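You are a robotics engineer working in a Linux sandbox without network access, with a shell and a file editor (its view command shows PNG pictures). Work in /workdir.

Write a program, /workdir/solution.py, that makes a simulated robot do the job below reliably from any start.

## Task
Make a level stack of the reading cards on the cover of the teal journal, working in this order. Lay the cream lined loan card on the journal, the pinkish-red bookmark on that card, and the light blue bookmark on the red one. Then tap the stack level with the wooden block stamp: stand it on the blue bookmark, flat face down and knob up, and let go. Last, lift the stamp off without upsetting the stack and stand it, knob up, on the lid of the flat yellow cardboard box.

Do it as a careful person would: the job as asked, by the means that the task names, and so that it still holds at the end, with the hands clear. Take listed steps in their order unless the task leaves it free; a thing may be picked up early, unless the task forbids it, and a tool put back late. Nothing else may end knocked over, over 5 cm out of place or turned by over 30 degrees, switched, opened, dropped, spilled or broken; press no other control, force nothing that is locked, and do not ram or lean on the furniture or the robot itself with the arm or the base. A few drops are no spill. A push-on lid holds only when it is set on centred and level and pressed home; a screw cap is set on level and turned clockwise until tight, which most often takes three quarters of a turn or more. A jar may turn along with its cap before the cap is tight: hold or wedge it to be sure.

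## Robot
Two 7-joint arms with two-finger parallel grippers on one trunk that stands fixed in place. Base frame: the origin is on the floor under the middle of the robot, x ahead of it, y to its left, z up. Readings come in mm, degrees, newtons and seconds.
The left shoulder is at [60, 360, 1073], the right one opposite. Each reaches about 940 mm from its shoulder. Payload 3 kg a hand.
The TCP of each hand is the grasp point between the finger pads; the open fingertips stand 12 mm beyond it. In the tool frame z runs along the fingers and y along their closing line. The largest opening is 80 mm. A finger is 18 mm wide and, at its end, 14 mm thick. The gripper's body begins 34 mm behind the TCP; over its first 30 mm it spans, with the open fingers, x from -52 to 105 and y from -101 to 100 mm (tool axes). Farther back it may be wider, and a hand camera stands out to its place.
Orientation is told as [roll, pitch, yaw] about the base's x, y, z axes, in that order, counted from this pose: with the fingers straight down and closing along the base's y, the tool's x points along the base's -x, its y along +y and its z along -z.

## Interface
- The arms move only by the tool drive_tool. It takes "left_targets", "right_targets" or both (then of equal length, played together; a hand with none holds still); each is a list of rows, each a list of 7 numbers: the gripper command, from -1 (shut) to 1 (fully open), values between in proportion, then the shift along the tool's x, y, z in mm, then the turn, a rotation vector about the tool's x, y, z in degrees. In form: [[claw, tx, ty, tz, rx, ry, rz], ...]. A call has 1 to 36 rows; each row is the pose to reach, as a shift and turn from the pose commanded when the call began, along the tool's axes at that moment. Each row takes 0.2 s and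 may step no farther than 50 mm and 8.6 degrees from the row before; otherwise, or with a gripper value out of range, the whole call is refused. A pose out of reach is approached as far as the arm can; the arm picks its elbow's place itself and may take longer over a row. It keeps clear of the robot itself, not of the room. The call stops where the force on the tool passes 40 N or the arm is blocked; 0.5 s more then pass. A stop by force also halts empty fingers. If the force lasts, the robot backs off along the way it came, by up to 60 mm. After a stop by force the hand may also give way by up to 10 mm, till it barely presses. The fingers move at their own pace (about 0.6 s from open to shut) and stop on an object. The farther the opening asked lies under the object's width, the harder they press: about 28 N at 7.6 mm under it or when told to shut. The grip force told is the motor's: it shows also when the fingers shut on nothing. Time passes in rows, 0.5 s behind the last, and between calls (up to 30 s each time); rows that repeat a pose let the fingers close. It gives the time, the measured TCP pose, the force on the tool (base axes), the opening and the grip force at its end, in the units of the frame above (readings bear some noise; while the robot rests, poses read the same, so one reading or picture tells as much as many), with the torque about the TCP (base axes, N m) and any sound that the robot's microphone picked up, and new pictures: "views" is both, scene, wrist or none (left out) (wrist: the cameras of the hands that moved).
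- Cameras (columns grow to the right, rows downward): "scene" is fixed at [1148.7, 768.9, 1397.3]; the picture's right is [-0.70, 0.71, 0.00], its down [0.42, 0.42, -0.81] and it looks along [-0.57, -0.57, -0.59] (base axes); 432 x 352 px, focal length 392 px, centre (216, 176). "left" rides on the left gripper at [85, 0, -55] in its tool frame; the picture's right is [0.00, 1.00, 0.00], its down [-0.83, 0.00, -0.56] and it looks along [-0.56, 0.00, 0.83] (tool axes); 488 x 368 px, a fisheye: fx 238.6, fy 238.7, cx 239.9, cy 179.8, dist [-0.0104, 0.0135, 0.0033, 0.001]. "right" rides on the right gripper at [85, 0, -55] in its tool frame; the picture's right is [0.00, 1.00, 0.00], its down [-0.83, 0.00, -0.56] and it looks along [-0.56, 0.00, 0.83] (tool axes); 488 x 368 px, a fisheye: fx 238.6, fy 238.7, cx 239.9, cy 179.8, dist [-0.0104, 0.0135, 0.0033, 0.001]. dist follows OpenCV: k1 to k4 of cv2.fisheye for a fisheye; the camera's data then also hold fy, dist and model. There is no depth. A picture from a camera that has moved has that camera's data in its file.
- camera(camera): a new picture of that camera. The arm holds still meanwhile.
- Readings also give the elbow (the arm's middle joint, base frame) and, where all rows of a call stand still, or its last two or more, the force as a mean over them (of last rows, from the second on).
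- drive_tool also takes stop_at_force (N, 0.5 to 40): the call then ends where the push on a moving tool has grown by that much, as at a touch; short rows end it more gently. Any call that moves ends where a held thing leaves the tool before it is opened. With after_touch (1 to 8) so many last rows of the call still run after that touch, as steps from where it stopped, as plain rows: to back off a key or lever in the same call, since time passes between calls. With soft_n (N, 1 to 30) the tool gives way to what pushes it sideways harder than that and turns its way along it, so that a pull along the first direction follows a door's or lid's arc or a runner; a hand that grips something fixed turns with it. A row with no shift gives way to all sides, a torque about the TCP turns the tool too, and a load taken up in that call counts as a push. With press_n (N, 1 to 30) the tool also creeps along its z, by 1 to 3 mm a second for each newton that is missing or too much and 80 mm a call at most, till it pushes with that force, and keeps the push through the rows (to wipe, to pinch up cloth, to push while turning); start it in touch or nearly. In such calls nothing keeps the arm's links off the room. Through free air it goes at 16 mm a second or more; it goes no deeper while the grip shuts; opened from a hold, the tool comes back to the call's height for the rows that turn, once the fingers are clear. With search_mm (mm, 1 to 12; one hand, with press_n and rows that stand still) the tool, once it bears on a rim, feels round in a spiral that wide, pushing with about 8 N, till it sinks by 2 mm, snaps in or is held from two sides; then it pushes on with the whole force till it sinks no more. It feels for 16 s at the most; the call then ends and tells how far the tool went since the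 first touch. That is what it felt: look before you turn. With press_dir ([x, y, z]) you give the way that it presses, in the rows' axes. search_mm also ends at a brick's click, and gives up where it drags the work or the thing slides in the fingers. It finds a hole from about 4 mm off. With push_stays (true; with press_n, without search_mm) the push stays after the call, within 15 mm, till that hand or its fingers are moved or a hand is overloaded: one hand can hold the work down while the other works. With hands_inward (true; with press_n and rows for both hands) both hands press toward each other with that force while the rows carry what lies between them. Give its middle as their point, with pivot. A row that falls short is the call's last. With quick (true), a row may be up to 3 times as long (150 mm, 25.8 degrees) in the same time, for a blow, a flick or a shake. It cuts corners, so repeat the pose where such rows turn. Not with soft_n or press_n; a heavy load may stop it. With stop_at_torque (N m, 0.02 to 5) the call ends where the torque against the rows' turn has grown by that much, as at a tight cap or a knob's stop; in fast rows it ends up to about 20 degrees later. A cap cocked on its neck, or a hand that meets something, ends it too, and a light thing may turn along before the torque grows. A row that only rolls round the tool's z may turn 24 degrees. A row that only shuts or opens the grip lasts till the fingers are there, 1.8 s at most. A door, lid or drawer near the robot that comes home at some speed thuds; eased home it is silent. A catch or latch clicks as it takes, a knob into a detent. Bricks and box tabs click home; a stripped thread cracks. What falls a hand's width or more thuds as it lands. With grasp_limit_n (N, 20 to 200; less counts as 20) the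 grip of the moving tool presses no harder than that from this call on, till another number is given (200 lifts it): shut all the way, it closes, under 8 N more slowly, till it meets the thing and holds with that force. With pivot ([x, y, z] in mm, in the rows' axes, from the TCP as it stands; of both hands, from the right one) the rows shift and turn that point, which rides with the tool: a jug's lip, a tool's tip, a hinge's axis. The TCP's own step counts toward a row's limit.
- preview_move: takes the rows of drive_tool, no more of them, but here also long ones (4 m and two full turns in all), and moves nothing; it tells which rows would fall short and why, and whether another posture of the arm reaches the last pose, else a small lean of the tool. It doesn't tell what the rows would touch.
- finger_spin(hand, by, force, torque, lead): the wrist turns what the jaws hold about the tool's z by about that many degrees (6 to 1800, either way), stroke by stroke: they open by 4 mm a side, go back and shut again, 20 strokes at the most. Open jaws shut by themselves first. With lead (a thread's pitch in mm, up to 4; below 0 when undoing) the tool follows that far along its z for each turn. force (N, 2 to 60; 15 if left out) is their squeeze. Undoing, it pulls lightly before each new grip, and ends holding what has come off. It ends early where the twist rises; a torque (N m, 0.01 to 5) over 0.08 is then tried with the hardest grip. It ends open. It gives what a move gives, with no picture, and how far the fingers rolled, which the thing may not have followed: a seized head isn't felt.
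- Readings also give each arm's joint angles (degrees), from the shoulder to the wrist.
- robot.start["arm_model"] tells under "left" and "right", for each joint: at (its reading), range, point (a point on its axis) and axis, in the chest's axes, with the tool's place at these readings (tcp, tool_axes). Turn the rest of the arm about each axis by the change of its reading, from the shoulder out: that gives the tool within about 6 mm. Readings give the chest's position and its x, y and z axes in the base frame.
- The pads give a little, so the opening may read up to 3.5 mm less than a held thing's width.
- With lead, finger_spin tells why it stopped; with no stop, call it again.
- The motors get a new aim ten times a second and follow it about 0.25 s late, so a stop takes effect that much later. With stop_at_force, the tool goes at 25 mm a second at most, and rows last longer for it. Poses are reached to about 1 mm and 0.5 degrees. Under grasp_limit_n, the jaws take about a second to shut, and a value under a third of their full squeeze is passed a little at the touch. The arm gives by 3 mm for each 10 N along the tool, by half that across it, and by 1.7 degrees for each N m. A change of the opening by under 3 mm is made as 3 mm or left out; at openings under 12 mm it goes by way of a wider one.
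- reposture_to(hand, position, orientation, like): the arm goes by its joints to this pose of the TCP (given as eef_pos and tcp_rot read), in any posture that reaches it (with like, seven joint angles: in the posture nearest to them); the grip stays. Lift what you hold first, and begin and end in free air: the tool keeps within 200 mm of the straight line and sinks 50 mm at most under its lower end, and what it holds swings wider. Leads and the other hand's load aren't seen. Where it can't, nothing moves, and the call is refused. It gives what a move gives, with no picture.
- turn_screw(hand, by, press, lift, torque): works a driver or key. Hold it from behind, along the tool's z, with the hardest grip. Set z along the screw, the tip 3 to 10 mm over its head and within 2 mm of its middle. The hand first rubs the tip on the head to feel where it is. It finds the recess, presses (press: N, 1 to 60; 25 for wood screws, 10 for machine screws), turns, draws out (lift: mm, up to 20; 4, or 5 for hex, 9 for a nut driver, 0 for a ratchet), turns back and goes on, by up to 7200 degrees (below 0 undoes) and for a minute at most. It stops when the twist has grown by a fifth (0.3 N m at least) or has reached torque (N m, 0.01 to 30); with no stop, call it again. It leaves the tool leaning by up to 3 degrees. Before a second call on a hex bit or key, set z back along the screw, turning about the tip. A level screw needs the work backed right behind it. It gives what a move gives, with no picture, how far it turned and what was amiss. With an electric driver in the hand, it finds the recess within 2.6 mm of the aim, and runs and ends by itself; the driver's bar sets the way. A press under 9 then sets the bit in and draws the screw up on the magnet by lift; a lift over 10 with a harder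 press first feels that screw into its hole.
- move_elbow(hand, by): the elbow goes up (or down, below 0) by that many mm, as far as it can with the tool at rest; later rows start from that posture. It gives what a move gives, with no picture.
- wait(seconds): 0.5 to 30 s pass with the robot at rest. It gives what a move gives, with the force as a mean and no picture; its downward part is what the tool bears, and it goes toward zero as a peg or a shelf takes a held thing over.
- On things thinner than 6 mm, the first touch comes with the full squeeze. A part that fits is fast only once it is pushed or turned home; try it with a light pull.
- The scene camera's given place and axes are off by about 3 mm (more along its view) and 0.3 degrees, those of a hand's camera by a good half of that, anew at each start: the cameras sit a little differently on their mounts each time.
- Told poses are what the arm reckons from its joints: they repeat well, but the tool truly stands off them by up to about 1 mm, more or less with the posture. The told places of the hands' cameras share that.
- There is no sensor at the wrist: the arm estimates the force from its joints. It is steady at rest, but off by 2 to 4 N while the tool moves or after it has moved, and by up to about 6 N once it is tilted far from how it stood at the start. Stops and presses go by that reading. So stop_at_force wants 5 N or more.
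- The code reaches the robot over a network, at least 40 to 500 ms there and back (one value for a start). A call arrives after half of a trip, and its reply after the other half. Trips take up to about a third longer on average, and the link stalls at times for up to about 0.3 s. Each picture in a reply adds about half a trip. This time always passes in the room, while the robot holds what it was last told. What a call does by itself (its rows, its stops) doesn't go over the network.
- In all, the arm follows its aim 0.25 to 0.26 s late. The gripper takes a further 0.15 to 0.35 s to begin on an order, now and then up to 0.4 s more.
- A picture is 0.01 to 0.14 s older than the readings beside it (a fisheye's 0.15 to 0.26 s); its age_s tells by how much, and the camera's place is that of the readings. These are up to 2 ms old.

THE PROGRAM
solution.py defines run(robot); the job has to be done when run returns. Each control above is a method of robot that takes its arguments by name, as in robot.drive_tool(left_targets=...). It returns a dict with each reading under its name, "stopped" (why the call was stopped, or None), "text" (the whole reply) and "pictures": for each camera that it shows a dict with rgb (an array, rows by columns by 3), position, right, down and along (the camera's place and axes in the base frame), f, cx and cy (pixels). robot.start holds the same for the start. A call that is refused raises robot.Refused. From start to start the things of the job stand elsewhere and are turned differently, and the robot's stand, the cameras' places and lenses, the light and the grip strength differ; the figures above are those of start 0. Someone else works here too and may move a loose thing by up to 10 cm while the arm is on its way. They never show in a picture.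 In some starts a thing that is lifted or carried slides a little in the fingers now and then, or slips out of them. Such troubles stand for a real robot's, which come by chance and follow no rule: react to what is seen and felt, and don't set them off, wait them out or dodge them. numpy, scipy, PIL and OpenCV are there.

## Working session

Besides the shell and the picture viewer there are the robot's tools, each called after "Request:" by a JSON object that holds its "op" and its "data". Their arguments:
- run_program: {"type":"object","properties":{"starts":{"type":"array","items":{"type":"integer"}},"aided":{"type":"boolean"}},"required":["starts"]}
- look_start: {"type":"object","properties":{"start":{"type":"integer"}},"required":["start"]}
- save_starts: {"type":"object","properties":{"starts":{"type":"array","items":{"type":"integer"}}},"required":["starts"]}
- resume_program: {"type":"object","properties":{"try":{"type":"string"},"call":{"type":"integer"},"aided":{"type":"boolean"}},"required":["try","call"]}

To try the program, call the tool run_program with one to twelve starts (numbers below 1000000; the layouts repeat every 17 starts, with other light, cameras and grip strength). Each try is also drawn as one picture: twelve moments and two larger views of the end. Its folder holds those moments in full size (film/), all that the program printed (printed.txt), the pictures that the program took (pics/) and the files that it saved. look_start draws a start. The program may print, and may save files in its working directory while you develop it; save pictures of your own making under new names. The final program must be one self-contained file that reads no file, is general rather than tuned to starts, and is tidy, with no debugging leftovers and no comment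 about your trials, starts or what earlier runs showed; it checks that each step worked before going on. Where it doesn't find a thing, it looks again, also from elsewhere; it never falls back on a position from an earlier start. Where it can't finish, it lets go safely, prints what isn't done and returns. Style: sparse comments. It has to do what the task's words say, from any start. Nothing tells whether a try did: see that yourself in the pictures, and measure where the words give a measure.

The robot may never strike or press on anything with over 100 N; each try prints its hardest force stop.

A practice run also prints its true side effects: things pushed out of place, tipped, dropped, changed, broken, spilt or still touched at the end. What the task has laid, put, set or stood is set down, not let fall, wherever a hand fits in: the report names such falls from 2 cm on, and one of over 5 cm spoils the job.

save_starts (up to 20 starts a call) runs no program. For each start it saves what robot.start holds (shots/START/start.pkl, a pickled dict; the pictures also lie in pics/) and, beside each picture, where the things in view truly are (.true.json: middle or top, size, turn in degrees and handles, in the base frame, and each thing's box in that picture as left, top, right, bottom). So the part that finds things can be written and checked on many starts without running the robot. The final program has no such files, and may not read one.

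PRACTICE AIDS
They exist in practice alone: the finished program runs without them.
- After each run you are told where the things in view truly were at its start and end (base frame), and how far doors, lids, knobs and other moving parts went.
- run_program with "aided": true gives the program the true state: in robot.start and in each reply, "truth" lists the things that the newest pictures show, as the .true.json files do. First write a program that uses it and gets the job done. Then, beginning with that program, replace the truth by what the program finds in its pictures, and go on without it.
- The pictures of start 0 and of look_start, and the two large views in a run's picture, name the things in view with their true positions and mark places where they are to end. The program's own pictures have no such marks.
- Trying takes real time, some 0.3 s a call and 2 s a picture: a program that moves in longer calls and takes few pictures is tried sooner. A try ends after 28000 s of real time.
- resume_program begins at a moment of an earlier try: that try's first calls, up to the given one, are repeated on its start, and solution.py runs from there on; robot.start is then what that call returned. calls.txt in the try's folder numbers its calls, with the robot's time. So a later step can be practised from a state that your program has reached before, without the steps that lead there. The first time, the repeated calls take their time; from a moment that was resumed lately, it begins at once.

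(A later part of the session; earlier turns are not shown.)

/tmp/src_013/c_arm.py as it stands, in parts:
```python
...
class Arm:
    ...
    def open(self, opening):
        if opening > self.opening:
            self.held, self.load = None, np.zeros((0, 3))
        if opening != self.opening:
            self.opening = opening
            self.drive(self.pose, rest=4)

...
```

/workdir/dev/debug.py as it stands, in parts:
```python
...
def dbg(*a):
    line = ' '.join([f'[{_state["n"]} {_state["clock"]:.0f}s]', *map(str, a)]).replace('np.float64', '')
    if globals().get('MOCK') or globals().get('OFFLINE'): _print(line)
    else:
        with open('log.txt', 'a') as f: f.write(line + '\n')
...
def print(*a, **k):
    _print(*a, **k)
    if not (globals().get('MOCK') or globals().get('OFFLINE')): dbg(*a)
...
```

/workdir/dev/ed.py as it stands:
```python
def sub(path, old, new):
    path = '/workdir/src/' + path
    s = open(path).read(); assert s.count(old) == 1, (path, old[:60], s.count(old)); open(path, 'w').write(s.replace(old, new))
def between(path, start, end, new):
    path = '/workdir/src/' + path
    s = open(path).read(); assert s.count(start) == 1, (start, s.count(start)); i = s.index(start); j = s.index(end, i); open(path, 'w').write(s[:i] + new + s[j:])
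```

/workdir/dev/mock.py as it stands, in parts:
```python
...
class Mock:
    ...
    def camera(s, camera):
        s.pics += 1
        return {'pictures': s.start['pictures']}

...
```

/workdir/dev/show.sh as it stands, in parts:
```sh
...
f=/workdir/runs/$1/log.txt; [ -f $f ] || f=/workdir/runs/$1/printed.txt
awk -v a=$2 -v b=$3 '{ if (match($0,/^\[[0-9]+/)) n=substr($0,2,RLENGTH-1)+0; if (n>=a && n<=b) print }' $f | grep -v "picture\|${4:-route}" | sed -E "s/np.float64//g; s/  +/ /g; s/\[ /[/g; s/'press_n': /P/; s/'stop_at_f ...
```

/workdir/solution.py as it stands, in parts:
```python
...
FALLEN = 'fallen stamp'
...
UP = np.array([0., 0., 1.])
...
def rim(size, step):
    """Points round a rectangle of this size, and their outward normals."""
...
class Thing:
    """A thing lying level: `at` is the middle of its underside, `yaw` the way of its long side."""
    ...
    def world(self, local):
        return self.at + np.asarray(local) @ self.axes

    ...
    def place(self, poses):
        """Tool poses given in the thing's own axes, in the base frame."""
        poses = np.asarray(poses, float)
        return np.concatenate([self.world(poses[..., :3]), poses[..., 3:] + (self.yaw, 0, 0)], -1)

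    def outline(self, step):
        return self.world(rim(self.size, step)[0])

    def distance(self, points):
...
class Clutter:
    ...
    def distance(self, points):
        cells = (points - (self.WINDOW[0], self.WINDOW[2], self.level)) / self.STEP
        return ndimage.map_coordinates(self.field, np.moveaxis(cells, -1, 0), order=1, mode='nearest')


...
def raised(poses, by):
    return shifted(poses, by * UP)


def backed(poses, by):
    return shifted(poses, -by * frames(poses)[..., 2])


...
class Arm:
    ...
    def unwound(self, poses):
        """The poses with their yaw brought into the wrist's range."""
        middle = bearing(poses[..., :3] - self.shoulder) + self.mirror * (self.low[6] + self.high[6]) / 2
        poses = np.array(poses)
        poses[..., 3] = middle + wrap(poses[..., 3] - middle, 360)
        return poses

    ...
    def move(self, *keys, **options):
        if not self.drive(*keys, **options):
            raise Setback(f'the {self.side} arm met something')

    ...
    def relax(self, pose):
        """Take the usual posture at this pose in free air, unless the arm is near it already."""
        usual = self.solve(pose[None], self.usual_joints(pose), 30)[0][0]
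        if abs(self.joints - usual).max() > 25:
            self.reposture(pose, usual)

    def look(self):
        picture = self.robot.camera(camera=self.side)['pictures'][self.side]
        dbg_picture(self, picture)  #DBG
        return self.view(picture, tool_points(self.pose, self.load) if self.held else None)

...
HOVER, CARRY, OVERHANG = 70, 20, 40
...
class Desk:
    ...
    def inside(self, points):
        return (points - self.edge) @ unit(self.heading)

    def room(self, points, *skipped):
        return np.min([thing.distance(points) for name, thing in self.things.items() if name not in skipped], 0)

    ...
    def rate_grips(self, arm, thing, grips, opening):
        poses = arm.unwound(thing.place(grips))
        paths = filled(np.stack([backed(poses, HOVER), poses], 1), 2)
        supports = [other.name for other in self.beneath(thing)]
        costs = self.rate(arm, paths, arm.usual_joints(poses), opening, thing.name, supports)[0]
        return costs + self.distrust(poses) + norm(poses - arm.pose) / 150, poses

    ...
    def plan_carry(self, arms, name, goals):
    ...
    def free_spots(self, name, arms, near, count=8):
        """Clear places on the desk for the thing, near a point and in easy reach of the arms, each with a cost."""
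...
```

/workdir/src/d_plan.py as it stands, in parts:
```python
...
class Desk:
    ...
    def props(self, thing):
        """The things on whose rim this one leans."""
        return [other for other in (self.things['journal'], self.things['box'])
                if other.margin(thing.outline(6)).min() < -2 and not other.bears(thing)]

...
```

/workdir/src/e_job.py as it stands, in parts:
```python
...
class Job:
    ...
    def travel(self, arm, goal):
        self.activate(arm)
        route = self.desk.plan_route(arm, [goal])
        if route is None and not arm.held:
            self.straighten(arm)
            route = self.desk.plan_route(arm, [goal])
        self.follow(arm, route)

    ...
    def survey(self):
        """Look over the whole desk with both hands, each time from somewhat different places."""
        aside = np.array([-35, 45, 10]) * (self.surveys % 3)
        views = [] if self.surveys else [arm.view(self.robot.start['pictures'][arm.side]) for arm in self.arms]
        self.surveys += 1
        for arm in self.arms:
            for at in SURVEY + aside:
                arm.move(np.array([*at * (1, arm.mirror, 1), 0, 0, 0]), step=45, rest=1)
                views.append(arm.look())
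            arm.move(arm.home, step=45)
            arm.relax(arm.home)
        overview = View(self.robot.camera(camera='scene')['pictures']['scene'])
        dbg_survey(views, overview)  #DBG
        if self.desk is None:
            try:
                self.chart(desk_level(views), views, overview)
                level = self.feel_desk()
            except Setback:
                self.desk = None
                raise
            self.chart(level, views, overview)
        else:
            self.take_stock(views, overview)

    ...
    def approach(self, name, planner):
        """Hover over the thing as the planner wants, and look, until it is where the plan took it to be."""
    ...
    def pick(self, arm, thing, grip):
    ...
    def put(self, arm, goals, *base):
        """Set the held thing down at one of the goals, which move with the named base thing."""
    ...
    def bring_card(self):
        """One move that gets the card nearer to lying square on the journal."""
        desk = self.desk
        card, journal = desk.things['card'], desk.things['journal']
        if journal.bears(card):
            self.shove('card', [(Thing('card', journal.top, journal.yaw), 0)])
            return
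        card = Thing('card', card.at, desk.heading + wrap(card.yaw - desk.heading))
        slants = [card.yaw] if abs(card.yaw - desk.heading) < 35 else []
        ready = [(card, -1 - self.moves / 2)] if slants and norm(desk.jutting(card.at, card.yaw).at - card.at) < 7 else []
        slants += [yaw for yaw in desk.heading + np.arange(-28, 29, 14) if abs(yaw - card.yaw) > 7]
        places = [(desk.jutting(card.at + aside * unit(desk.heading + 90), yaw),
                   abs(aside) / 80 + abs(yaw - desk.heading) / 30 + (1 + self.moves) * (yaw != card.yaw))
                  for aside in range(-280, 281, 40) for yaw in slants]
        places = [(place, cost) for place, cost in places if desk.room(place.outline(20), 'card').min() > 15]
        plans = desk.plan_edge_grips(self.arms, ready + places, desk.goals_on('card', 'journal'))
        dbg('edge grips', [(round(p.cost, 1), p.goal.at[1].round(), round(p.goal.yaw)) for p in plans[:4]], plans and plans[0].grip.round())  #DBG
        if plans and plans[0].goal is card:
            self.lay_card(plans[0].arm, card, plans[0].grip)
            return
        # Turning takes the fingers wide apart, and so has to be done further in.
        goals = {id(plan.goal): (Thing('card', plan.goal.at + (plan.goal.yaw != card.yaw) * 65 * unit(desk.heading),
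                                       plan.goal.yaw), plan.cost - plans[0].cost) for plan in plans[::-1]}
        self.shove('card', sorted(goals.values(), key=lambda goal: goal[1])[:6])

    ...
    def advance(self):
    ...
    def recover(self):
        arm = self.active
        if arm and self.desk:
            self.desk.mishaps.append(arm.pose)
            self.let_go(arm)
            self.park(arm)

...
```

```bash
cd /workdir && for n in 13 7 16; do grep -E 'edge grips|plan card' dev/mock/$n.txt | cut -c1-200; echo; done; grep -E 'edge grips|plan card' runs/008_start30/printed.txt | sed 's/np.float64//g' | cut -c1-200; python3 - <<'E'
import pickle
s=pickle.load(open('/workdir/shots/13/start.pkl','rb')); print(s['arm_model']['left']['range'])
E
for n in $(seq 0 16); do grep 'edge grips' dev/mock/$n.txt | tail -1 | sed -E 's/\), \(\(.*\)\] / /' | cut -c1-120; done
```

```text
[29 51s] edge grips [((10.5), (586.0), 7), ((11.1), (347.0), 21), ((11.5), (586.0), 7), ((11.5), (308.0), 21)] [  3. -27. -34. 163. 111.   4. -46.]
[29 51s] plan card left 1.2 [  0.   0.  13. 270.   0.   0.] 80 [526. 594. 760.] 7
[41 73s] edge grips [((6.4), (624.0), 12), ((8.3), (624.0), 12), ((10.6), (584.0), 12), ((11.1), (306.0), 12)] [ -0. -24. -35. 160. 112.   5. -47.]
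[41 73s] plan card left 5.7 [-25.   0.  13. 270.   0.   0.] 20 [462. 584. 760.] 12
[52 90s] edge grips [((6.5), (625.0), 12), ((8.0), (586.0), 12), ((8.5), (625.0), 12), ((9.8), (586.0), 12)] [ -1. -24. -34. 160. 113.   5. -47.]
[52 90s] plan card left 2.8 [-25.   0.  13. 270.   0.   0.] 20 [465. 586. 760.] 12
[61 101s] edge grips [((6.5), (625.0), 12), ((6.9), (586.0), 12), ((8.5), (625.0), 12), ((8.6), (586.0), 12)] [ -0. -24. -35. 160. 112.   5. -46.]
[61 101s] plan card left 1.7 [-25.   0.  13. 270.   0.   0.] 20 [464. 586. 760.] 12
[70 112s] edge grips [((6.0), (585.0), 11), ((6.5), (624.0), 11), ((7.5), (585.0), 11), ((8.4), (624.0), 11)] [ -1. -25. -28. 161. 125.   4. -55.]

[24 31s] edge grips [((3.8), (355.0), -28), ((3.8), (355.0), -28), ((3.8), (395.0), -28), ((3.9), (395.0), -28)] [  6. -15. -10. 158.  98.  20. -34.]
[24 31s] plan card left 8.5 [ -0.  -7.  16. 270. -35.   0.] 80 [629. 396. 760.] -28
[36 53s] edge grips [((1.3), (397.0), -33), ((1.3), (397.0), -33), ((1.6), (397.0), -33), ((1.7), (437.0), -33)] [  6. -14. -22. 156.  81.  28. -32.]
[36 53s] plan card left 1.7 [ 25.   0.  13. 270.   0.   0.] 20 [563. 397. 760.] -33
[47 71s] edge grips [((-2.3), (396.0), -34), ((-2.3), (396.0), -34), ((-2.0), (396.0), -34), ((1.3), (396.0), -34)] [  6. -14. -22. 156.  81.  28. -32.]

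[24 31s] edge grips [((5.5), (413.0), -20), ((5.5), (413.0), -20), ((5.6), (413.0), -20), ((6.0), (413.0), -34)] [  1.  -8. -10. 150. 101.  19. -33.]
[24 31s] plan card left 2.4 [  0.   0.  13. 270.   0.   0.] 80 [671. 406. 760.] -20
[35 51s] edge grips [((3.6), (413.0), -23), ((3.6), (413.0), -23), ((3.6), (413.0), -23), ((4.1), (452.0), -23)] [  2.  -8. -13. 150.  96.  22. -32.]
[35 51s] plan card left 1.4 [ 25.   0.  13. 270.   0.   0.] 20 [606. 413. 760.] -23
[46 68s] edge grips [((0.5), (413.0), -24), ((0.5), (413.0), -24), ((0.5), (413.0), -24), ((3.6), (413.0), -24)] [  3.  -8. -14. 150.  94.  22. -32.]
[64 115s] plan card left 0.3 [ 0.  0. 13. 90.  0.  0.] 80 [652. 242. 777.] 37

[24 46s] edge grips [((8.5), (590.0), 6), ((8.8), (550.0), -8), ((9.0), (590.0), 6), ((10.7), (550.0), -8)] [  2. -25. -33. 162. 109.   6. -44.]
[24 46s] plan card left 1.3 [  0.   0.  13. 270.   0.   0.] 80 [536. 597. 760.] 6
[54 102s] edge grips [((7.9), (748.0), 6), ((8.5), (589.0), 6), ((8.8), (549.0), -8), ((9.0), (589.0), 6)] [  3.  -9. -57. 148.  79.  25. -30.]
[54 102s] plan card left 2.5 [ 0.  0. 13. 90.  0.  0.] 80 [536. 596. 760.] 6
[57 118s] plan card left 0.7 [ 0.  0. 13. 90.  0.  0.] 80 [536. 596. 760.] 6
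[65 135s] edge grips [((4.3), (748.0), 6), ((4.8), (589.0), 6), ((5.6), (589.0), 6), ((6.0), (788.0), 6)] [  4.  -9. -59. 148.  78.  26. -30.]
[65 135s] plan card left 1.1 [  0.   0.  13. 180.   0.   0.] 20 [472. 589. 760.] 6
[68 144s] plan card left 0.7 [  0.   0.  13. 180.   0.   0.] 20 [472. 589. 760.] 6
[75 159s] edge grips [((2.1), (591.0), 5), ((2.7), (591.0), 5), ((4.3), (749.0), 5), ((4.6), (590.0), 5)] [  1. -24. -33. 161. 106.   7. -42.]
[[-164.0, 164.0], [-99.0, 99.0], [-164.0, 164.0], [6.0, 174.0], [-164.0, 164.0], [-33.0, 179.0], [-209.0, 119.0]]
[46 65s] edge grips [((-2.1), (503.0), -19 [  3. -16. -29. 158.  83.  23. -32.]
[46 69s] edge grips [((-2.5), (508.0), -13 [  0. -10. -22. 153.  94.  21. -33.]
[46 67s] edge grips [((0.0), (285.0), 15 [  22.   41.   50.  100.  -92.   55. -166.]
[35 50s] edge grips [((-1.9), (441.0), -15 [  0. -10. -12. 153. 103.  17. -35.]
[48 78s] edge grips [((-2.3), (667.0), 9 [ -4. -14. -35. 154.  97.  15. -35.]
[46 66s] edge grips [((-2.2), (506.0), -25 [  4. -16. -36. 157.  72.  29. -31.]
[47 70s] edge grips [((-2.2), (279.0), 20 [   2.  -14.   13.  157.  -94.   22. -147.]
[47 71s] edge grips [((-2.3), (396.0), -34 [  6. -14. -22. 156.  81.  28. -32.]
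[47 69s] edge grips [((-1.7), (324.0), 18 [  25.   47.   49.   91.  -93.   55. -172.]
[47 72s] edge grips [((-2.5), (402.0), -35 [  7. -10. -24. 152.  79.  31. -32.]
[48 72s] edge grips [((-2.0), (528.0), -17 [  2. -17. -33. 158.  79.  24. -31.]
[47 73s] edge grips [((-1.0), (346.0), 11 [  30.   53.   54.   84.  -95.   67. -169.]
[47 74s] edge grips [((-1.4), (277.0), 0 [  27.   51.   51.   85.  -91.   69. -165.]
[70 112s] edge grips [((6.0), (585.0), 11 [ -1. -25. -28. 161. 125.   4. -55.]
[47 70s] edge grips [((0.9), (497.0), -20 [  3. -16. -29. 158.  82.  24. -31.]
[47 69s] edge grips [((-1.1), (370.0), 17 [  31.   54.   53.   82.  -95.   62. -174.]
[46 68s] edge grips [((0.5), (413.0), -24 [  3.  -8. -14. 150.  94.  22. -32.]
```

```bash
cd /workdir && cat > /tmp/e.py <<'E'
import sys; sys.path.insert(0,'dev')
from ed import *
sub('e_job.py', "(card, -1 - self.moves / 2)", "(card, -1 - self.moves)")
sub('e_job.py', """            arm.move(arm.home, step=45)
            arm.relax(arm.home)
""", """            arm.move(arm.home, step=45, rest=1)
            views.append(arm.look())
            arm.relax(arm.home)
""")
E
python3 /tmp/e.py
cat > dev/exp_drop.py <<'E'

def run(robot):
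    global STEPS
    job = Job(robot)
    def truth(tag):
        r = robot.camera(camera='scene')
        for t in r['truth']:
            if any(k in t['name'] for k in ('bookmark', 'stamp', 'journal', 'plate box')): dbg('TRUTH', tag, {k: v for k, v in t.items() if k not in ('box', 'boxes', 'size', 'handles')})
    rng = np.random.default_rng(int(np.asarray(robot.start['pictures']['left']['rgb']).sum()) % 100000)
    job.survey()
    desk = job.desk
    for cycle in range(3):
        name = 'stamp' if cycle == 1 else 'red'
        try:
            if name == 'red':
                j = desk.things['journal']
                for _ in range(200):
                    p, n = rim(j.size, 10); i = rng.integers(len(p)); yaw = rng.uniform(0, 360)
                    goal = Thing(name, j.world(p[i] + n[i] * rng.uniform(0, 35)) + 18 * UP, yaw)
                    o = goal.outline(8) - 17 * UP
                    if desk.props(goal) and desk.room(o, name, 'journal').min() > 15 and desk.inside(o).min() > 10 and desk.clutter.distance(o).min() > 15 and desk.plan_carry(job.arms, name, [(goal, 0)]): break
                plan = job.approach(name, lambda: desk.plan_carry(job.arms, name, [(goal, 0)]))
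                arm = plan.arm
                job.pick(arm, desk.things[name], plan.grip)
                job.travel(arm, raised(arm.unwound(goal.place(arm.grip)), CARRY))
                arm.open(50)
                STEPS = (('red', 'journal', 'x'),)
            else:
                plan = job.approach(name, lambda: desk.plan_carry(job.arms, name, [(desk.things[name], 0)]))
                arm = plan.arm
                job.pick(arm, desk.things[name], plan.grip)
                spots = desk.free_spots('stamp', [arm], desk.things['stamp'].at, 20)
                job.put(arm, lambda: spots)
                st = desk.things['stamp']
                grips = np.array([(0, 0, 60, 90, 0, 0), (0, 0, 60, 270, 0, 0.)])
                g = grips[desk.rate_grips(arm, st, grips, 60)[0].argmin()]
                job.travel(arm, backed(arm.unwound(st.place(g)), HOVER))
                job.pick(arm, st, g)
                arm.move(raised(arm.pose, -22) + (0, 0, 0, 0, 0, 0) + np.array([0, 0, 10, 0, 20, 0]), raised(arm.pose, -22) + np.array([0, 0, 0, 0, 45, 0]), step=5, turn=4)
                arm.open(50)
                arm.move(arm.pose, rest=5)
                STEPS = (('stamp', 'box', 'x'),)
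        except Setback as e:
            print('EXPERIMENT', e); job.recover(); job.survey(); continue
        truth('dropped')
        job.done = job.moves = job.corrections = 0
        lost, setbacks = True, 0
        for _ in range(6):
            try:
                if lost:
                    job.recover()
                    if setbacks > 1: break
                    job.survey(); lost = False
                if job.done or name == 'stamp' and FALLEN not in desk.things: break
                job.advance(); truth('after')
            except (Setback, robot.Refused) as e:
                print('Setback', e); lost = True; setbacks += 1
        print('cycle', cycle, name, 'done', job.done, FALLEN in desk.things)
        if lost: return
E
cat src/*.py dev/debug.py dev/exp_drop.py > solution.py; python3 -m py_compile solution.py; python3 - <<'E'
import json,glob
print(json.load(open(glob.glob('/workdir/shots/0/pics/*scene*.true.json')[0]))[:2])
E
```

```text
Traceback (most recent call last):
  File "<stdin>", line 2, in <module>
KeyError: slice(None, 2, None)
```

```bash
cd /workdir && head -c 700 shots/0/pics/*scene*.true.json; echo; cat dev/data.py | head -30; python3 - <<'E'
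import pickle
r=pickle.load(open('/workdir/runs/006_start17/survey.pkl','rb'))
print(type(r[1]['truth']), str(r[1]['truth'])[:500])
E
```

```text
{"time_s": 0.0, "things": [{"name": "loan card", "centre": [584.0, 507.0, 760.0], "size": [127.0, 76.0, 1.0], "yaw": 117.0, "tilt": 0, "foot_top_z": [760.0, 761.0], "box": [283, 232, 346, 270]}, {"name": "hand-bound journal", "centre": [674.0, 190.0, 769.0], "size": [112.0, 150.0, 18.0], "yaw": -137.0, "tilt": 0, "foot_top_z": [760.0, 777.0], "box": [152, 182, 217, 218]}, {"name": "wooden bookmark", "centre": [663.0, -33.0, 761.0], "size": [140.0, 36.0, 3.0], "yaw": 132.0, "tilt": 0, "foot_top_z": [760.0, 763.0], "box": [110, 160, 162, 169]}, {"name": "wooden bookmark", "centre": [623.0, -285.0, 761.0], "size": [140.0, 36.0, 3.0], "yaw": -65.0, "tilt": 0, "foot_top_z": [760.0, 763.0], "box":
import pickle,glob,re,json,numpy as np
def truth_of(n):
    d={}
    for c in ['scene','left','right']:
        for t in json.load(open(f'/workdir/shots/{n%17}/pics/000_{c}.true.json'))['things']:
            d[(t['name'],tuple(t['centre']))]=t
    g=lambda nm:[t for k,t in d.items() if k[0]==nm]
    out={}
    for k,nm,off in (('card','loan card',0),('journal','hand-bound journal',90),('stamp','rubber stamp',0),('box','book plate box',0)):
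        t=g(nm)[0]; out[k]=(np.array(t['centre'][:2]),t['yaw']+off)
    b=sorted(g('wooden bookmark'),key=lambda t:t['centre'][1])
    out['blue']=(np.array(b[0]['centre'][:2]),b[0]['yaw']); out['red']=(np.array(b[1]['centre'][:2]),b[1]['yaw'])
    return out
def surveys():
    for f in sorted(glob.glob('/workdir/runs/*/survey.pkl')):
        n=int(re.search(r'start(\d+)',f).group(1))
        yield n,pickle.load(open(f,'rb')),truth_of(n)
def loadpic(path):
    from PIL import Image
    p={k:(np.array(v) if isinstance(v,list) else v) for k,v in json.load(open(path[:-4]+'.json')).items()}
    p['rgb']=np.array(Image.open(path).convert('RGB')); return p
def tool_of(p,gap=80):
    y=p['right']; x=-0.8272*p['down']-0.5619*p['along']; z=np.cross(x,y); R=np.array([x,y,z]).T
    return p['position']-R@[85,0,-55],R,gap
<class 'list'> [{'name': 'loan card', 'centre': [584.0, 507.0, 760.0], 'size': [127.0, 76.0, 1.0], 'yaw': 117.0, 'tilt': 0, 'foot_top_z': [760.0, 761.0]}, {'name': 'hand-bound journal', 'centre': [674.0, 190.0, 769.0], 'size': [112.0, 150.0, 18.0], 'yaw': -137.0, 'tilt': 0, 'foot_top_z': [760.0, 777.0]}, {'name': 'wooden bookmark', 'centre': [663.0, -33.0, 761.0], 'size': [140.0, 36.0, 3.0], 'yaw': 132.0, 'tilt': 0, 'foot_top_z': [760.0, 763.0]}, {'name': 'wooden bookmark', 'centre': [623.0, -285.0, 761.0], 's
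```

Request:
{"op": "run_program", "data": {"starts": [3,6,7,8,10,11,12,15], "aided": true}}

```text
start 3: the program ran to its end; ended at 436 s after 255 calls; force stops 0; side effects: none; picture: runs/014_start3/film.png
truly, at the start (base frame, mm): loan card middle [698.0, 347.0, 760.0], turned 164.0 degrees; hand-bound journal middle [680.0, -44.0, 769.0], turned 172.0 degrees; wooden bookmark middle [560.0, 49.0, 761.0], turned 94.0 degrees; wooden bookmark middle [658.0, -194.0, 761.0], turned 117.0 degrees; rubber stamp middle [871.0, 282.0, 796.0], turned -151.0 degrees; book plate box middle [664.0, -464.0, 771.0], turned 124.0 degrees; tag embosser lever middle [856.0, -319.0, 979.0], turned to -0.0 degrees (shut 0.0, open 70.0); badge middle [804.0, -184.0, 763.0], turned -96.0 degrees; tag embosser ram middle [871.0, -321.0, 824.0], slid to -0.0 (shut -1.0, open 30.0); press-on nail set middle [830.0, 186.0, 771.0], turned -96.0 degrees; leather tag middle [802.0, -410.0, 762.0], turned -96.0 degrees; badge middle [872.0, -190.0, 763.0], turned -87.0 degrees; press-on nail set middle [875.0, 181.0, 771.0], turned -92.0 degrees; badge press lever middle [914.0, -74.0, 1064.0], turned to -0.0 degrees (shut 0.0, open 70.0); press-on nail set middle [919.0, 177.0, 771.0], turned -88.0 degrees; leather tag middle [897.0, -419.0, 762.0], turned -91.0 degrees
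truly, at the end (base frame, mm): loan card middle [698.0, 347.0, 760.0], turned 164.0 degrees; hand-bound journal middle [679.0, -44.0, 769.0], turned 172.0 degrees; wooden bookmark middle [707.0, 46.0, 761.0], turned -8.0 degrees; wooden bookmark middle [658.0, -194.0, 761.0], turned 117.0 degrees; rubber stamp middle [608.0, 207.0, 796.0], turned -5.0 degrees; book plate box middle [664.0, -464.0, 771.0], turned 124.0 degrees
truly, parts that move: tag embosser lever turns from 0 (shut) to 70 (open) degrees: -0 at the start, -0 to -0 on the way, -0 at the end; tag embosser ram slides from -1 (shut) to 30 (open) mm: -0 at the start, -0 to -0 on the way, -0 at the end; badge press lever turns from 0 (shut) to 70 (open) degrees: -0 at the start, -0 to -0 on the way, -0 at the end; badge press ram slides from -1 (shut) to 34 (open) mm: -0 at the start, -0 to -0 on the way, -0 at the end; badge press die slide slides from 0 (shut) to 65 (open) mm: 0 at the start, 0 to 0 on the way, 0 at the end; nail lamp 60 second button slides from 0 (shut) to 3 (open) mm: -0 at the start, -0 to -0 on the way, -0 at the end; nail lamp 30 second button slides from 0 (shut) to 3 (open) mm: -0 at the start, -0 to -0 on the way, -0 at the end; book press hand wheel turns from 0 (shut) to 1080 (open) degrees: 0 at the start, 0 to 0 on the way, 0 at the end
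Setback not found: stamp
cycle 0 red done 1 False
cycle 1 stamp done 0 False
Setback there is no way to handle the red
Setback there is no way to handle the red
cycle 2 red done 0 False

start 6: the program ran to its end; ended at 481 s after 275 calls; force stops 0; side effects: none; picture: runs/014_start6/film.png
truly, at the start (base frame, mm): loan card middle [672.0, 365.0, 760.0], turned -28.0 degrees; hand-bound journal middle [784.0, 87.0, 769.0], turned 92.0 degrees; wooden bookmark middle [706.0, -89.0, 761.0], turned 60.0 degrees; wooden bookmark middle [613.0, -189.0, 761.0], turned 178.0 degrees; rubber stamp middle [939.0, 163.0, 796.0], turned 145.0 degrees; book plate box middle [753.0, -336.0, 771.0], turned -12.0 degrees; press-on nail set middle [828.0, 264.0, 771.0], turned -88.0 degrees; press-on nail set middle [873.0, 266.0, 771.0], turned -84.0 degrees; press-on nail set middle [918.0, 268.0, 771.0], turned -80.0 degrees; nail lamp 60 second button middle [993.0, 395.0, 852.0], slid to -0.0 (shut 0.0, open 3.0); badge press lever middle [945.0, 19.0, 1064.0], turned to -0.0 degrees (shut 0.0, open 70.0); tag embosser lever middle [921.0, -232.0, 979.0], turned to -0.0 degrees (shut 0.0, open 70.0); badge middle [851.0, -105.0, 763.0], turned -88.0 degrees; nail lamp 30 second button middle [991.0, 475.0, 852.0], slid to -0.0 (shut 0.0, open 3.0); leather tag middle [879.0, -329.0, 762.0], turned -88.0 degrees
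truly, at the end (base frame, mm): loan card middle [672.0, 365.0, 760.0], turned -28.0 degrees; hand-bound journal middle [784.0, 87.0, 769.0], turned 92.0 degrees; wooden bookmark middle [785.0, 91.0, 779.0], turned 2.0 degrees; wooden bookmark middle [613.0, -189.0, 761.0], turned 178.0 degrees; rubber stamp middle [605.0, 207.0, 796.0], turned -88.0 degrees; book plate box middle [753.0, -336.0, 771.0], turned -12.0 degrees; press-on nail set middle [828.0, 264.0, 771.0], turned -88.0 degrees; press-on nail set middle [873.0, 266.0, 771.0], turned -84.0 degrees; badge middle [851.0, -105.0, 763.0], turned -88.0 degrees; badge press ram middle [967.0, 19.0, 853.0], slid to -0.0 (shut -1.0, open 34.0); badge press die slide middle [960.0, 19.0, 787.0], slid to 0.0 (shut 0.0, open 65.0); press-on nail set middle [918.0, 268.0, 771.0], turned -80.0 degrees; badge middle [919.0, -102.0, 763.0], turned -79.0 degrees; badge press lever middle [945.0, 19.0, 1064.0], turned to -0.0 degrees (shut 0.0, open 70.0); badge middle [987.0, -100.0, 763.0], turned -70.0 degrees; tag embosser ram middle [936.0, -232.0, 824.0], slid to -0.0 (shut -1.0, open 30.0)
truly, parts that move: nail lamp 60 second button slides from 0 (shut) to 3 (open) mm: -0 at the start, -0 to -0 on the way, -0 at the end; badge press lever turns from 0 (shut) to 70 (open) degrees: -0 at the start, -0 to -0 on the way, -0 at the end; tag embosser lever turns from 0 (shut) to 70 (open) degrees: -0 at the start, -0 to -0 on the way, -0 at the end; nail lamp 30 second button slides from 0 (shut) to 3 (open) mm: -0 at the start, -0 to -0 on the way, -0 at the end; badge press ram slides from -1 (shut) to 34 (open) mm: -0 at the start, -0 to -0 on the way, -0 at the end; badge press die slide slides from 0 (shut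) to 65 (open) mm: 0 at the start, 0 to 0 on the way, 0 at the end; nail lamp tray slides from 0 (shut) to 120 (open) mm: 0 at the start, 0 to 0 on the way, 0 at the end; tag embosser ram slides from -1 (shut) to 30 (open) mm: -0 at the start, -0 to -0 on the way, -0 at the end
cycle 0 red done 1 False
cycle 1 stamp done 0 False
cycle 2 red done 1 False

start 7: the program ran to its end; ended at 376 s after 201 calls; force stops 0; side effects: none; picture: runs/014_start7/film.png
truly, at the start (base frame, mm): loan card middle [602.0, 357.0, 760.0], turned -145.0 degrees; hand-bound journal middle [632.0, 194.0, 769.0], turned -8.0 degrees; wooden bookmark middle [698.0, 17.0, 761.0], turned 90.0 degrees; wooden bookmark middle [719.0, -131.0, 761.0], turned -55.0 degrees; rubber stamp middle [803.0, 90.0, 796.0], turned 45.0 degrees; book plate box middle [714.0, -349.0, 771.0], turned 46.0 degrees; tag embosser lever middle [905.0, -181.0, 979.0], turned to -0.0 degrees (shut 0.0, open 70.0); leather tag middle [862.0, -276.0, 762.0], turned -89.0 degrees; tag embosser ram middle [921.0, -180.0, 824.0], slid to -0.0 (shut -1.0, open 30.0); badge middle [840.0, -51.0, 763.0], turned -89.0 degrees; press-on nail set middle [826.0, 319.0, 771.0], turned -89.0 degrees; leather tag middle [957.0, -275.0, 762.0], turned -84.0 degrees; badge press lever middle [937.0, 70.0, 1064.0], turned to -0.0 degrees (shut 0.0, open 70.0); book press hand wheel middle [994.0, -490.0, 952.0], turned to 0.0 degrees (shut 0.0, open 1080.0); badge middle [907.0, -51.0, 763.0], turned -80.0 degrees; press-on nail set middle [871.0, 319.0, 771.0], turned -85.0 degrees
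truly, at the end (base frame, mm): loan card middle [602.0, 357.0, 760.0], turned -145.0 degrees; hand-bound journal middle [633.0, 194.0, 769.0], turned -8.0 degrees; wooden bookmark middle [634.0, 195.0, 779.0], turned 83.0 degrees; wooden bookmark middle [719.0, -131.0, 761.0], turned -55.0 degrees; rubber stamp middle [749.0, 453.0, 796.0], turned -165.0 degrees; book plate box middle [714.0, -349.0, 771.0], turned 46.0 degrees; press-on nail set middle [826.0, 319.0, 771.0], turned -89.0 degrees; press-on nail set middle [871.0, 319.0, 771.0], turned -85.0 degrees; badge middle [840.0, -51.0, 763.0], turned -89.0 degrees; press-on nail set middle [916.0, 319.0, 771.0], turned -81.0 degrees; badge press ram middle [958.0, 70.0, 853.0], slid to -0.0 (shut -1.0, open 34.0); badge press die slide middle [951.0, 70.0, 787.0], slid to 0.0 (shut 0.0, open 65.0); badge middle [907.0, -51.0, 763.0], turned -80.0 degrees; badge press lever middle [937.0, 70.0, 1064.0], turned to -0.0 degrees (shut 0.0, open 70.0); badge middle [975.0, -50.0, 763.0], turned -71.0 degrees
truly, parts that move: tag embosser lever turns from 0 (shut) to 70 (open) degrees: -0 at the start, -0 to -0 on the way, -0 at the end; tag embosser ram slides from -1 (shut) to 30 (open) mm: -0 at the start, -0 to -0 on the way, -0 at the end; badge press lever turns from 0 (shut) to 70 (open) degrees: -0 at the start, -0 to -0 on the way, -0 at the end; book press hand wheel turns from 0 (shut) to 1080 (open) degrees: 0 at the start, 0 to 0 on the way, 0 at the end; book press platen slides from -1 (shut) to 40 (open) mm: 0 at the start, 0 to 0 on the way, 0 at the end; badge press ram slides from -1 (shut) to 34 (open) mm: -0 at the start, -0 to -0 on the way, -0 at the end; badge press die slide slides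 from 0 (shut) to 65 (open) mm: 0 at the start, 0 to 0 on the way, 0 at the end; nail lamp 60 second button slides from 0 (shut) to 3 (open) mm: -0 at the start, -0 to -0 on the way, -0 at the end
EXPERIMENT the fingers missed the red
EXPERIMENT the stamp slipped from the fingers
cycle 2 red done 1 False

start 8: the program ran to its end; ended at 467 s after 236 calls; force stops 0; side effects: none; picture: runs/014_start8/film.png
truly, at the start (base frame, mm): loan card middle [612.0, 364.0, 760.0], turned -21.0 degrees; hand-bound journal middle [661.0, 181.0, 769.0], turned -86.0 degrees; wooden bookmark middle [677.0, -33.0, 761.0], turned -60.0 degrees; wooden bookmark middle [680.0, -164.0, 761.0], turned -164.0 degrees; rubber stamp middle [815.0, 91.0, 796.0], turned -103.0 degrees; book plate box middle [723.0, -297.0, 771.0], turned -149.0 degrees; tag embosser lever middle [873.0, -217.0, 979.0], turned to -0.0 degrees (shut 0.0, open 70.0); press-on nail set middle [809.0, 284.0, 771.0], turned -91.0 degrees; leather tag middle [826.0, -311.0, 762.0], turned -91.0 degrees; press-on nail set middle [854.0, 283.0, 771.0], turned -87.0 degrees; tag embosser ram middle [888.0, -218.0, 824.0], slid to -0.0 (shut -1.0, open 30.0); press-on nail set middle [899.0, 282.0, 771.0], turned -83.0 degrees; badge press lever middle [912.0, 32.0, 1064.0], turned to -0.0 degrees (shut 0.0, open 70.0); badge middle [811.0, -86.0, 763.0], turned -91.0 degrees; leather tag middle [921.0, -313.0, 762.0], turned -86.0 degrees; nail lamp 60 second button middle [982.0, 405.0, 852.0], slid to -0.0 (shut 0.0, open 3.0)
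truly, at the end (base frame, mm): loan card middle [612.0, 364.0, 760.0], turned -21.0 degrees; hand-bound journal middle [661.0, 182.0, 769.0], turned -86.0 degrees; wooden bookmark middle [575.0, 182.0, 775.0], turned -72.0 degrees; wooden bookmark middle [680.0, -164.0, 761.0], turned -164.0 degrees; rubber stamp middle [639.0, -3.0, 796.0], turned -3.0 degrees; book plate box middle [723.0, -297.0, 771.0], turned -149.0 degrees
truly, parts that move: tag embosser lever turns from 0 (shut) to 70 (open) degrees: -0 at the start, -0 to -0 on the way, -0 at the end; tag embosser ram slides from -1 (shut) to 30 (open) mm: -0 at the start, -0 to -0 on the way, -0 at the end; badge press lever turns from 0 (shut) to 70 (open) degrees: -0 at the start, -0 to -0 on the way, -0 at the end; nail lamp 60 second button slides from 0 (shut) to 3 (open) mm: -0 at the start, -0 to -0 on the way, -0 at the end; book press hand wheel turns from 0 (shut) to 1080 (open) degrees: 0 at the start, 0 to 0 on the way, 0 at the end; book press platen slides from -1 (shut) to 40 (open) mm: 0 at the start, 0 to 0 on the way, 0 at the end; badge press ram slides from -1 (shut) to 34 (open) mm: -0 at the start, -0 to -0 on the way, -0 at the end; badge press die slide slides from 0 (shut) to 65 (open) mm: 0 at the start, 0 to 0 on the way, 0 at the end
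Setback the left arm fell short
cycle 0 red done 1 False
EXPERIMENT the left arm fell short
Setback there is no way to handle the red
Setback there is no way to handle the red
cycle 2 red done 0 False

start 10: the program ran to its end; ended at 626 s after 299 calls; force stops 0; side effects: none; picture: runs/014_start10/film.png
truly, at the start (base frame, mm): loan card middle [722.0, 382.0, 760.0], turned 88.0 degrees; hand-bound journal middle [615.0, 172.0, 769.0], turned 149.0 degrees; wooden bookmark middle [725.0, -33.0, 761.0], turned 148.0 degrees; wooden bookmark middle [725.0, -160.0, 761.0], turned -154.0 degrees; rubber stamp middle [824.0, 102.0, 796.0], turned 13.0 degrees; book plate box middle [665.0, -329.0, 771.0], turned -37.0 degrees; press-on nail set middle [811.0, 320.0, 771.0], turned -85.0 degrees; press-on nail set middle [856.0, 324.0, 771.0], turned -81.0 degrees; tag embosser lever middle [933.0, -171.0, 979.0], turned to -0.0 degrees (shut 0.0, open 70.0); press-on nail set middle [901.0, 328.0, 771.0], turned -77.0 degrees; badge press lever middle [943.0, 81.0, 1064.0], turned to -0.0 degrees (shut 0.0, open 70.0); leather tag middle [898.0, -270.0, 762.0], turned -85.0 degrees
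truly, at the end (base frame, mm): loan card middle [722.0, 382.0, 760.0], turned 88.0 degrees; hand-bound journal middle [615.0, 171.0, 769.0], turned 149.0 degrees; wooden bookmark middle [617.0, 175.0, 779.0], turned -122.0 degrees; wooden bookmark middle [725.0, -160.0, 761.0], turned -154.0 degrees; rubber stamp middle [618.0, -26.0, 796.0], turned 6.0 degrees; book plate box middle [665.0, -329.0, 771.0], turned -37.0 degrees; press-on nail set middle [811.0, 320.0, 771.0], turned -85.0 degrees; press-on nail set middle [856.0, 324.0, 771.0], turned -81.0 degrees; press-on nail set middle [901.0, 328.0, 771.0], turned -77.0 degrees; badge press ram middle [964.0, 83.0, 853.0], slid to -0.0 (shut -1.0, open 34.0); badge middle [856.0, -47.0, 763.0], turned -85.0 degrees; badge press die slide middle [957.0, 83.0, 787.0], slid to 0.0 (shut 0.0, open 65.0); badge press lever middle [943.0, 81.0, 1064.0], turned to -0.0 degrees (shut 0.0, open 70.0); badge middle [924.0, -41.0, 763.0], turned -76.0 degrees; nail lamp 60 second button middle [968.0, 461.0, 852.0], slid to -0.0 (shut 0.0, open 3.0); badge middle [992.0, -34.0, 763.0], turned -67.0 degrees
truly, parts that move: tag embosser lever turns from 0 (shut) to 70 (open) degrees: -0 at the start, -0 to -0 on the way, -0 at the end; badge press lever turns from 0 (shut) to 70 (open) degrees: -0 at the start, -0 to -0 on the way, -0 at the end; badge press ram slides from -1 (shut) to 34 (open) mm: -0 at the start, -0 to -0 on the way, -0 at the end; badge press die slide slides from 0 (shut) to 65 (open) mm: 0 at the start, 0 to 0 on the way, 0 at the end; nail lamp 60 second button slides from 0 (shut) to 3 (open) mm: -0 at the start, -0 to -0 on the way, -0 at the end; nail lamp 30 second button slides from 0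 (shut) to 3 (open) mm: -0 at the start, -0 to -0 on the way, -0 at the end; nail lamp tray slides from 0 (shut) to 120 (open) mm: 0 at the start, 0 to 0 on the way, 0 at the end; photo printer ribbon lid turns from 0 (shut) to 100 (open) degrees: -0 at the start, -0 to -0 on the way, -0 at the end
Setback the red slipped from the fingers
cycle 0 red done 1 False
cycle 1 stamp done 0 False
Setback the left arm fell short
cycle 2 red done 1 False

start 11: the program ran to its end; ended at 448 s after 261 calls; force stops 0; side effects: bookmark tipped; picture: runs/014_start11/film.png
truly, at the start (base frame, mm): loan card middle [566.0, 507.0, 760.0], turned 104.0 degrees; hand-bound journal middle [645.0, 249.0, 769.0], turned 106.0 degrees; wooden bookmark middle [598.0, 36.0, 761.0], turned -29.0 degrees; wooden bookmark middle [578.0, -76.0, 761.0], turned 35.0 degrees; rubber stamp middle [761.0, 135.0, 796.0], turned -124.0 degrees; book plate box middle [708.0, -252.0, 771.0], turned 53.0 degrees; tag embosser lever middle [878.0, -138.0, 979.0], turned to -0.0 degrees (shut 0.0, open 70.0); leather tag middle [839.0, -236.0, 762.0], turned -87.0 degrees; tag embosser ram middle [893.0, -137.0, 824.0], slid to -0.0 (shut -1.0, open 30.0); press-on nail set middle [776.0, 357.0, 771.0], turned -87.0 degrees; badge press lever middle [898.0, 113.0, 1064.0], turned to -0.0 degrees (shut 0.0, open 70.0); badge middle [806.0, -12.0, 763.0], turned -87.0 degrees; press-on nail set middle [821.0, 359.0, 771.0], turned -83.0 degrees; press-on nail set middle [866.0, 362.0, 771.0], turned -79.0 degrees; leather tag middle [933.0, -230.0, 762.0], turned -82.0 degrees; badge middle [874.0, -8.0, 763.0], turned -78.0 degrees
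truly, at the end (base frame, mm): loan card middle [566.0, 507.0, 760.0], turned 104.0 degrees; hand-bound journal middle [644.0, 245.0, 769.0], turned 106.0 degrees; wooden bookmark middle [733.0, 195.0, 778.0], turned 34.0 degrees; wooden bookmark middle [578.0, -76.0, 761.0], turned 35.0 degrees; rubber stamp middle [660.0, 65.0, 796.0], turned -43.0 degrees; book plate box middle [708.0, -252.0, 771.0], turned 53.0 degrees
truly, parts that move: tag embosser lever turns from 0 (shut) to 70 (open) degrees: -0 at the start, -0 to -0 on the way, -0 at the end; tag embosser ram slides from -1 (shut) to 30 (open) mm: -0 at the start, -0 to -0 on the way, -0 at the end; badge press lever turns from 0 (shut) to 70 (open) degrees: -0 at the start, -0 to -0 on the way, -0 at the end; book press hand wheel turns from 0 (shut) to 1080 (open) degrees: 0 at the start, 0 to 0 on the way, 0 at the end; book press platen slides from -1 (shut) to 40 (open) mm: 0 at the start, 0 to 0 on the way, 0 at the end; badge press ram slides from -1 (shut) to 34 (open) mm: -0 at the start, -0 to -0 on the way, -0 at the end; badge press die slide slides from 0 (shut) to 65 (open) mm: 0 at the start, 0 to 0 on the way, 0 at the end; nail lamp 60 second button slides from 0 (shut) to 3 (open) mm: -0 at the start, -0 to -0 on the way, -0 at the end
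cycle 0 red done 1 False
cycle 1 stamp done 0 False
Setback the fingers missed the red
Setback not found: red
cycle 2 red done 0 False

start 12: the program ran to its end; ended at 476 s after 240 calls; force stops 0; side effects: none; picture: runs/014_start12/film.png
truly, at the start (base frame, mm): loan card middle [707.0, 427.0, 760.0], turned -70.0 degrees; hand-bound journal middle [695.0, 105.0, 769.0], turned -107.0 degrees; wooden bookmark middle [622.0, -101.0, 761.0], turned 81.0 degrees; wooden bookmark middle [751.0, -145.0, 761.0], turned 86.0 degrees; rubber stamp middle [838.0, 325.0, 796.0], turned -61.0 degrees; book plate box middle [589.0, -341.0, 771.0], turned -129.0 degrees; tag embosser lever middle [881.0, -284.0, 979.0], turned to -0.0 degrees (shut 0.0, open 70.0); badge middle [825.0, -150.0, 763.0], turned -94.0 degrees; tag embosser ram middle [897.0, -285.0, 824.0], slid to -0.0 (shut -1.0, open 30.0); leather tag middle [831.0, -376.0, 762.0], turned -94.0 degrees; badge middle [893.0, -154.0, 763.0], turned -85.0 degrees; badge press lever middle [931.0, -37.0, 1064.0], turned to -0.0 degrees (shut 0.0, open 70.0); press-on nail set middle [839.0, 220.0, 771.0], turned -94.0 degrees; badge press ram middle [952.0, -38.0, 853.0], slid to -0.0 (shut -1.0, open 34.0); badge middle [961.0, -159.0, 763.0], turned -76.0 degrees; leather tag middle [926.0, -382.0, 762.0], turned -89.0 degrees
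truly, at the end (base frame, mm): loan card middle [707.0, 427.0, 760.0], turned -70.0 degrees; hand-bound journal middle [695.0, 105.0, 769.0], turned -107.0 degrees; wooden bookmark middle [695.0, 101.0, 779.0], turned -18.0 degrees; wooden bookmark middle [751.0, -145.0, 761.0], turned 86.0 degrees; rubber stamp middle [740.0, 259.0, 796.0], turned -3.0 degrees; book plate box middle [589.0, -341.0, 771.0], turned -129.0 degrees; press-on nail set middle [839.0, 220.0, 771.0], turned -94.0 degrees; press-on nail set middle [883.0, 217.0, 771.0], turned -90.0 degrees; press-on nail set middle [928.0, 214.0, 771.0], turned -86.0 degrees; badge press ram middle [952.0, -38.0, 853.0], slid to -0.0 (shut -1.0, open 34.0); badge press die slide middle [945.0, -38.0, 787.0], slid to 0.0 (shut 0.0, open 65.0); badge middle [825.0, -150.0, 763.0], turned -94.0 degrees; badge middle [893.0, -154.0, 763.0], turned -85.0 degrees; badge press lever middle [931.0, -37.0, 1064.0], turned to -0.0 degrees (shut 0.0, open 70.0); badge middle [961.0, -159.0, 763.0], turned -76.0 degrees; nail lamp 60 second button middle [1016.0, 334.0, 852.0], slid to -0.0 (shut 0.0, open 3.0)
truly, parts that move: tag embosser lever turns from 0 (shut) to 70 (open) degrees: -0 at the start, -0 to -0 on the way, -0 at the end; tag embosser ram slides from -1 (shut) to 30 (open) mm: -0 at the start, -0 to -0 on the way, -0 at the end; badge press lever turns from 0 (shut) to 70 (open) degrees: -0 at the start, -0 to -0 on the way, -0 at the end; badge press ram slides from -1 (shut) to 34 (open) mm: -0 at the start, -0 to -0 on the way, -0 at the end; badge press die slide slides from 0 (shut) to 65 (open) mm: 0 at the start, 0 to 0 on the way, 0 at the end; nail lamp 60 second button slides from 0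 (shut) to 3 (open) mm: -0 at the start, -0 to -0 on the way, -0 at the end; book press hand wheel turns from 0 (shut) to 1080 (open) degrees: 0 at the start, 0 to 0 on the way, 0 at the end; book press platen slides from -1 (shut) to 40 (open) mm: 0 at the start, 0 to 0 on the way, 0 at the end
cycle 0 red done 1 False
cycle 1 stamp done 0 False
cycle 2 red done 1 False

start 15: the program ran to its end; ended at 133 s after 85 calls; force stops 0; side effects: none; picture: runs/014_start15/film.png
truly, at the start (base frame, mm): loan card middle [657.0, 466.0, 760.0], turned 75.0 degrees; hand-bound journal middle [648.0, 194.0, 769.0], turned 90.0 degrees; wooden bookmark middle [583.0, 50.0, 761.0], turned -64.0 degrees; wooden bookmark middle [649.0, -228.0, 761.0], turned 150.0 degrees; rubber stamp middle [746.0, 369.0, 796.0], turned 83.0 degrees; book plate box middle [842.0, -377.0, 771.0], turned -58.0 degrees; press-on nail set middle [795.0, 356.0, 771.0], turned -84.0 degrees; press-on nail set middle [840.0, 361.0, 771.0], turned -80.0 degrees; press-on nail set middle [884.0, 366.0, 771.0], turned -76.0 degrees; badge press lever middle [930.0, 120.0, 1064.0], turned to -0.0 degrees (shut 0.0, open 70.0)
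truly, at the end (base frame, mm): loan card middle [657.0, 466.0, 760.0], turned 75.0 degrees; hand-bound journal middle [648.0, 194.0, 769.0], turned 90.0 degrees; wooden bookmark middle [635.0, 281.0, 774.0], turned -90.0 degrees; wooden bookmark middle [649.0, -228.0, 761.0], turned 150.0 degrees; rubber stamp middle [746.0, 369.0, 796.0], turned 83.0 degrees; book plate box middle [842.0, -377.0, 771.0], turned -58.0 degrees
truly, parts that move: badge press lever turns from 0 (shut) to 70 (open) degrees: -0 at the start, -0 to -0 on the way, -0 at the end; badge press ram slides from -1 (shut) to 34 (open) mm: -0 at the start, -0 to -0 on the way, -0 at the end; badge press die slide slides from 0 (shut) to 65 (open) mm: 0 at the start, 0 to 0 on the way, 0 at the end; tag embosser lever turns from 0 (shut) to 70 (open) degrees: -0 at the start, -0 to -0 on the way, -0 at the end; nail lamp 60 second button slides from 0 (shut) to 3 (open) mm: -0 at the start, -0 to -0 on the way, -0 at the end; nail lamp 30 second button slides from 0 (shut) to 3 (open) mm: -0 at the start, -0 to -0 on the way, -0 at the end; nail lamp tray slides from 0 (shut) to 120 (open) mm: 0 at the start, 0 to 0 on the way, 0 at the end; photo printer ribbon lid turns from 0 (shut) to 100 (open) degrees: -0 at the start, -0 to -0 on the way, -0 at the end
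Setback there is no way to handle the red
Setback there is no way to handle the red
cycle 0 red done 0 False
```

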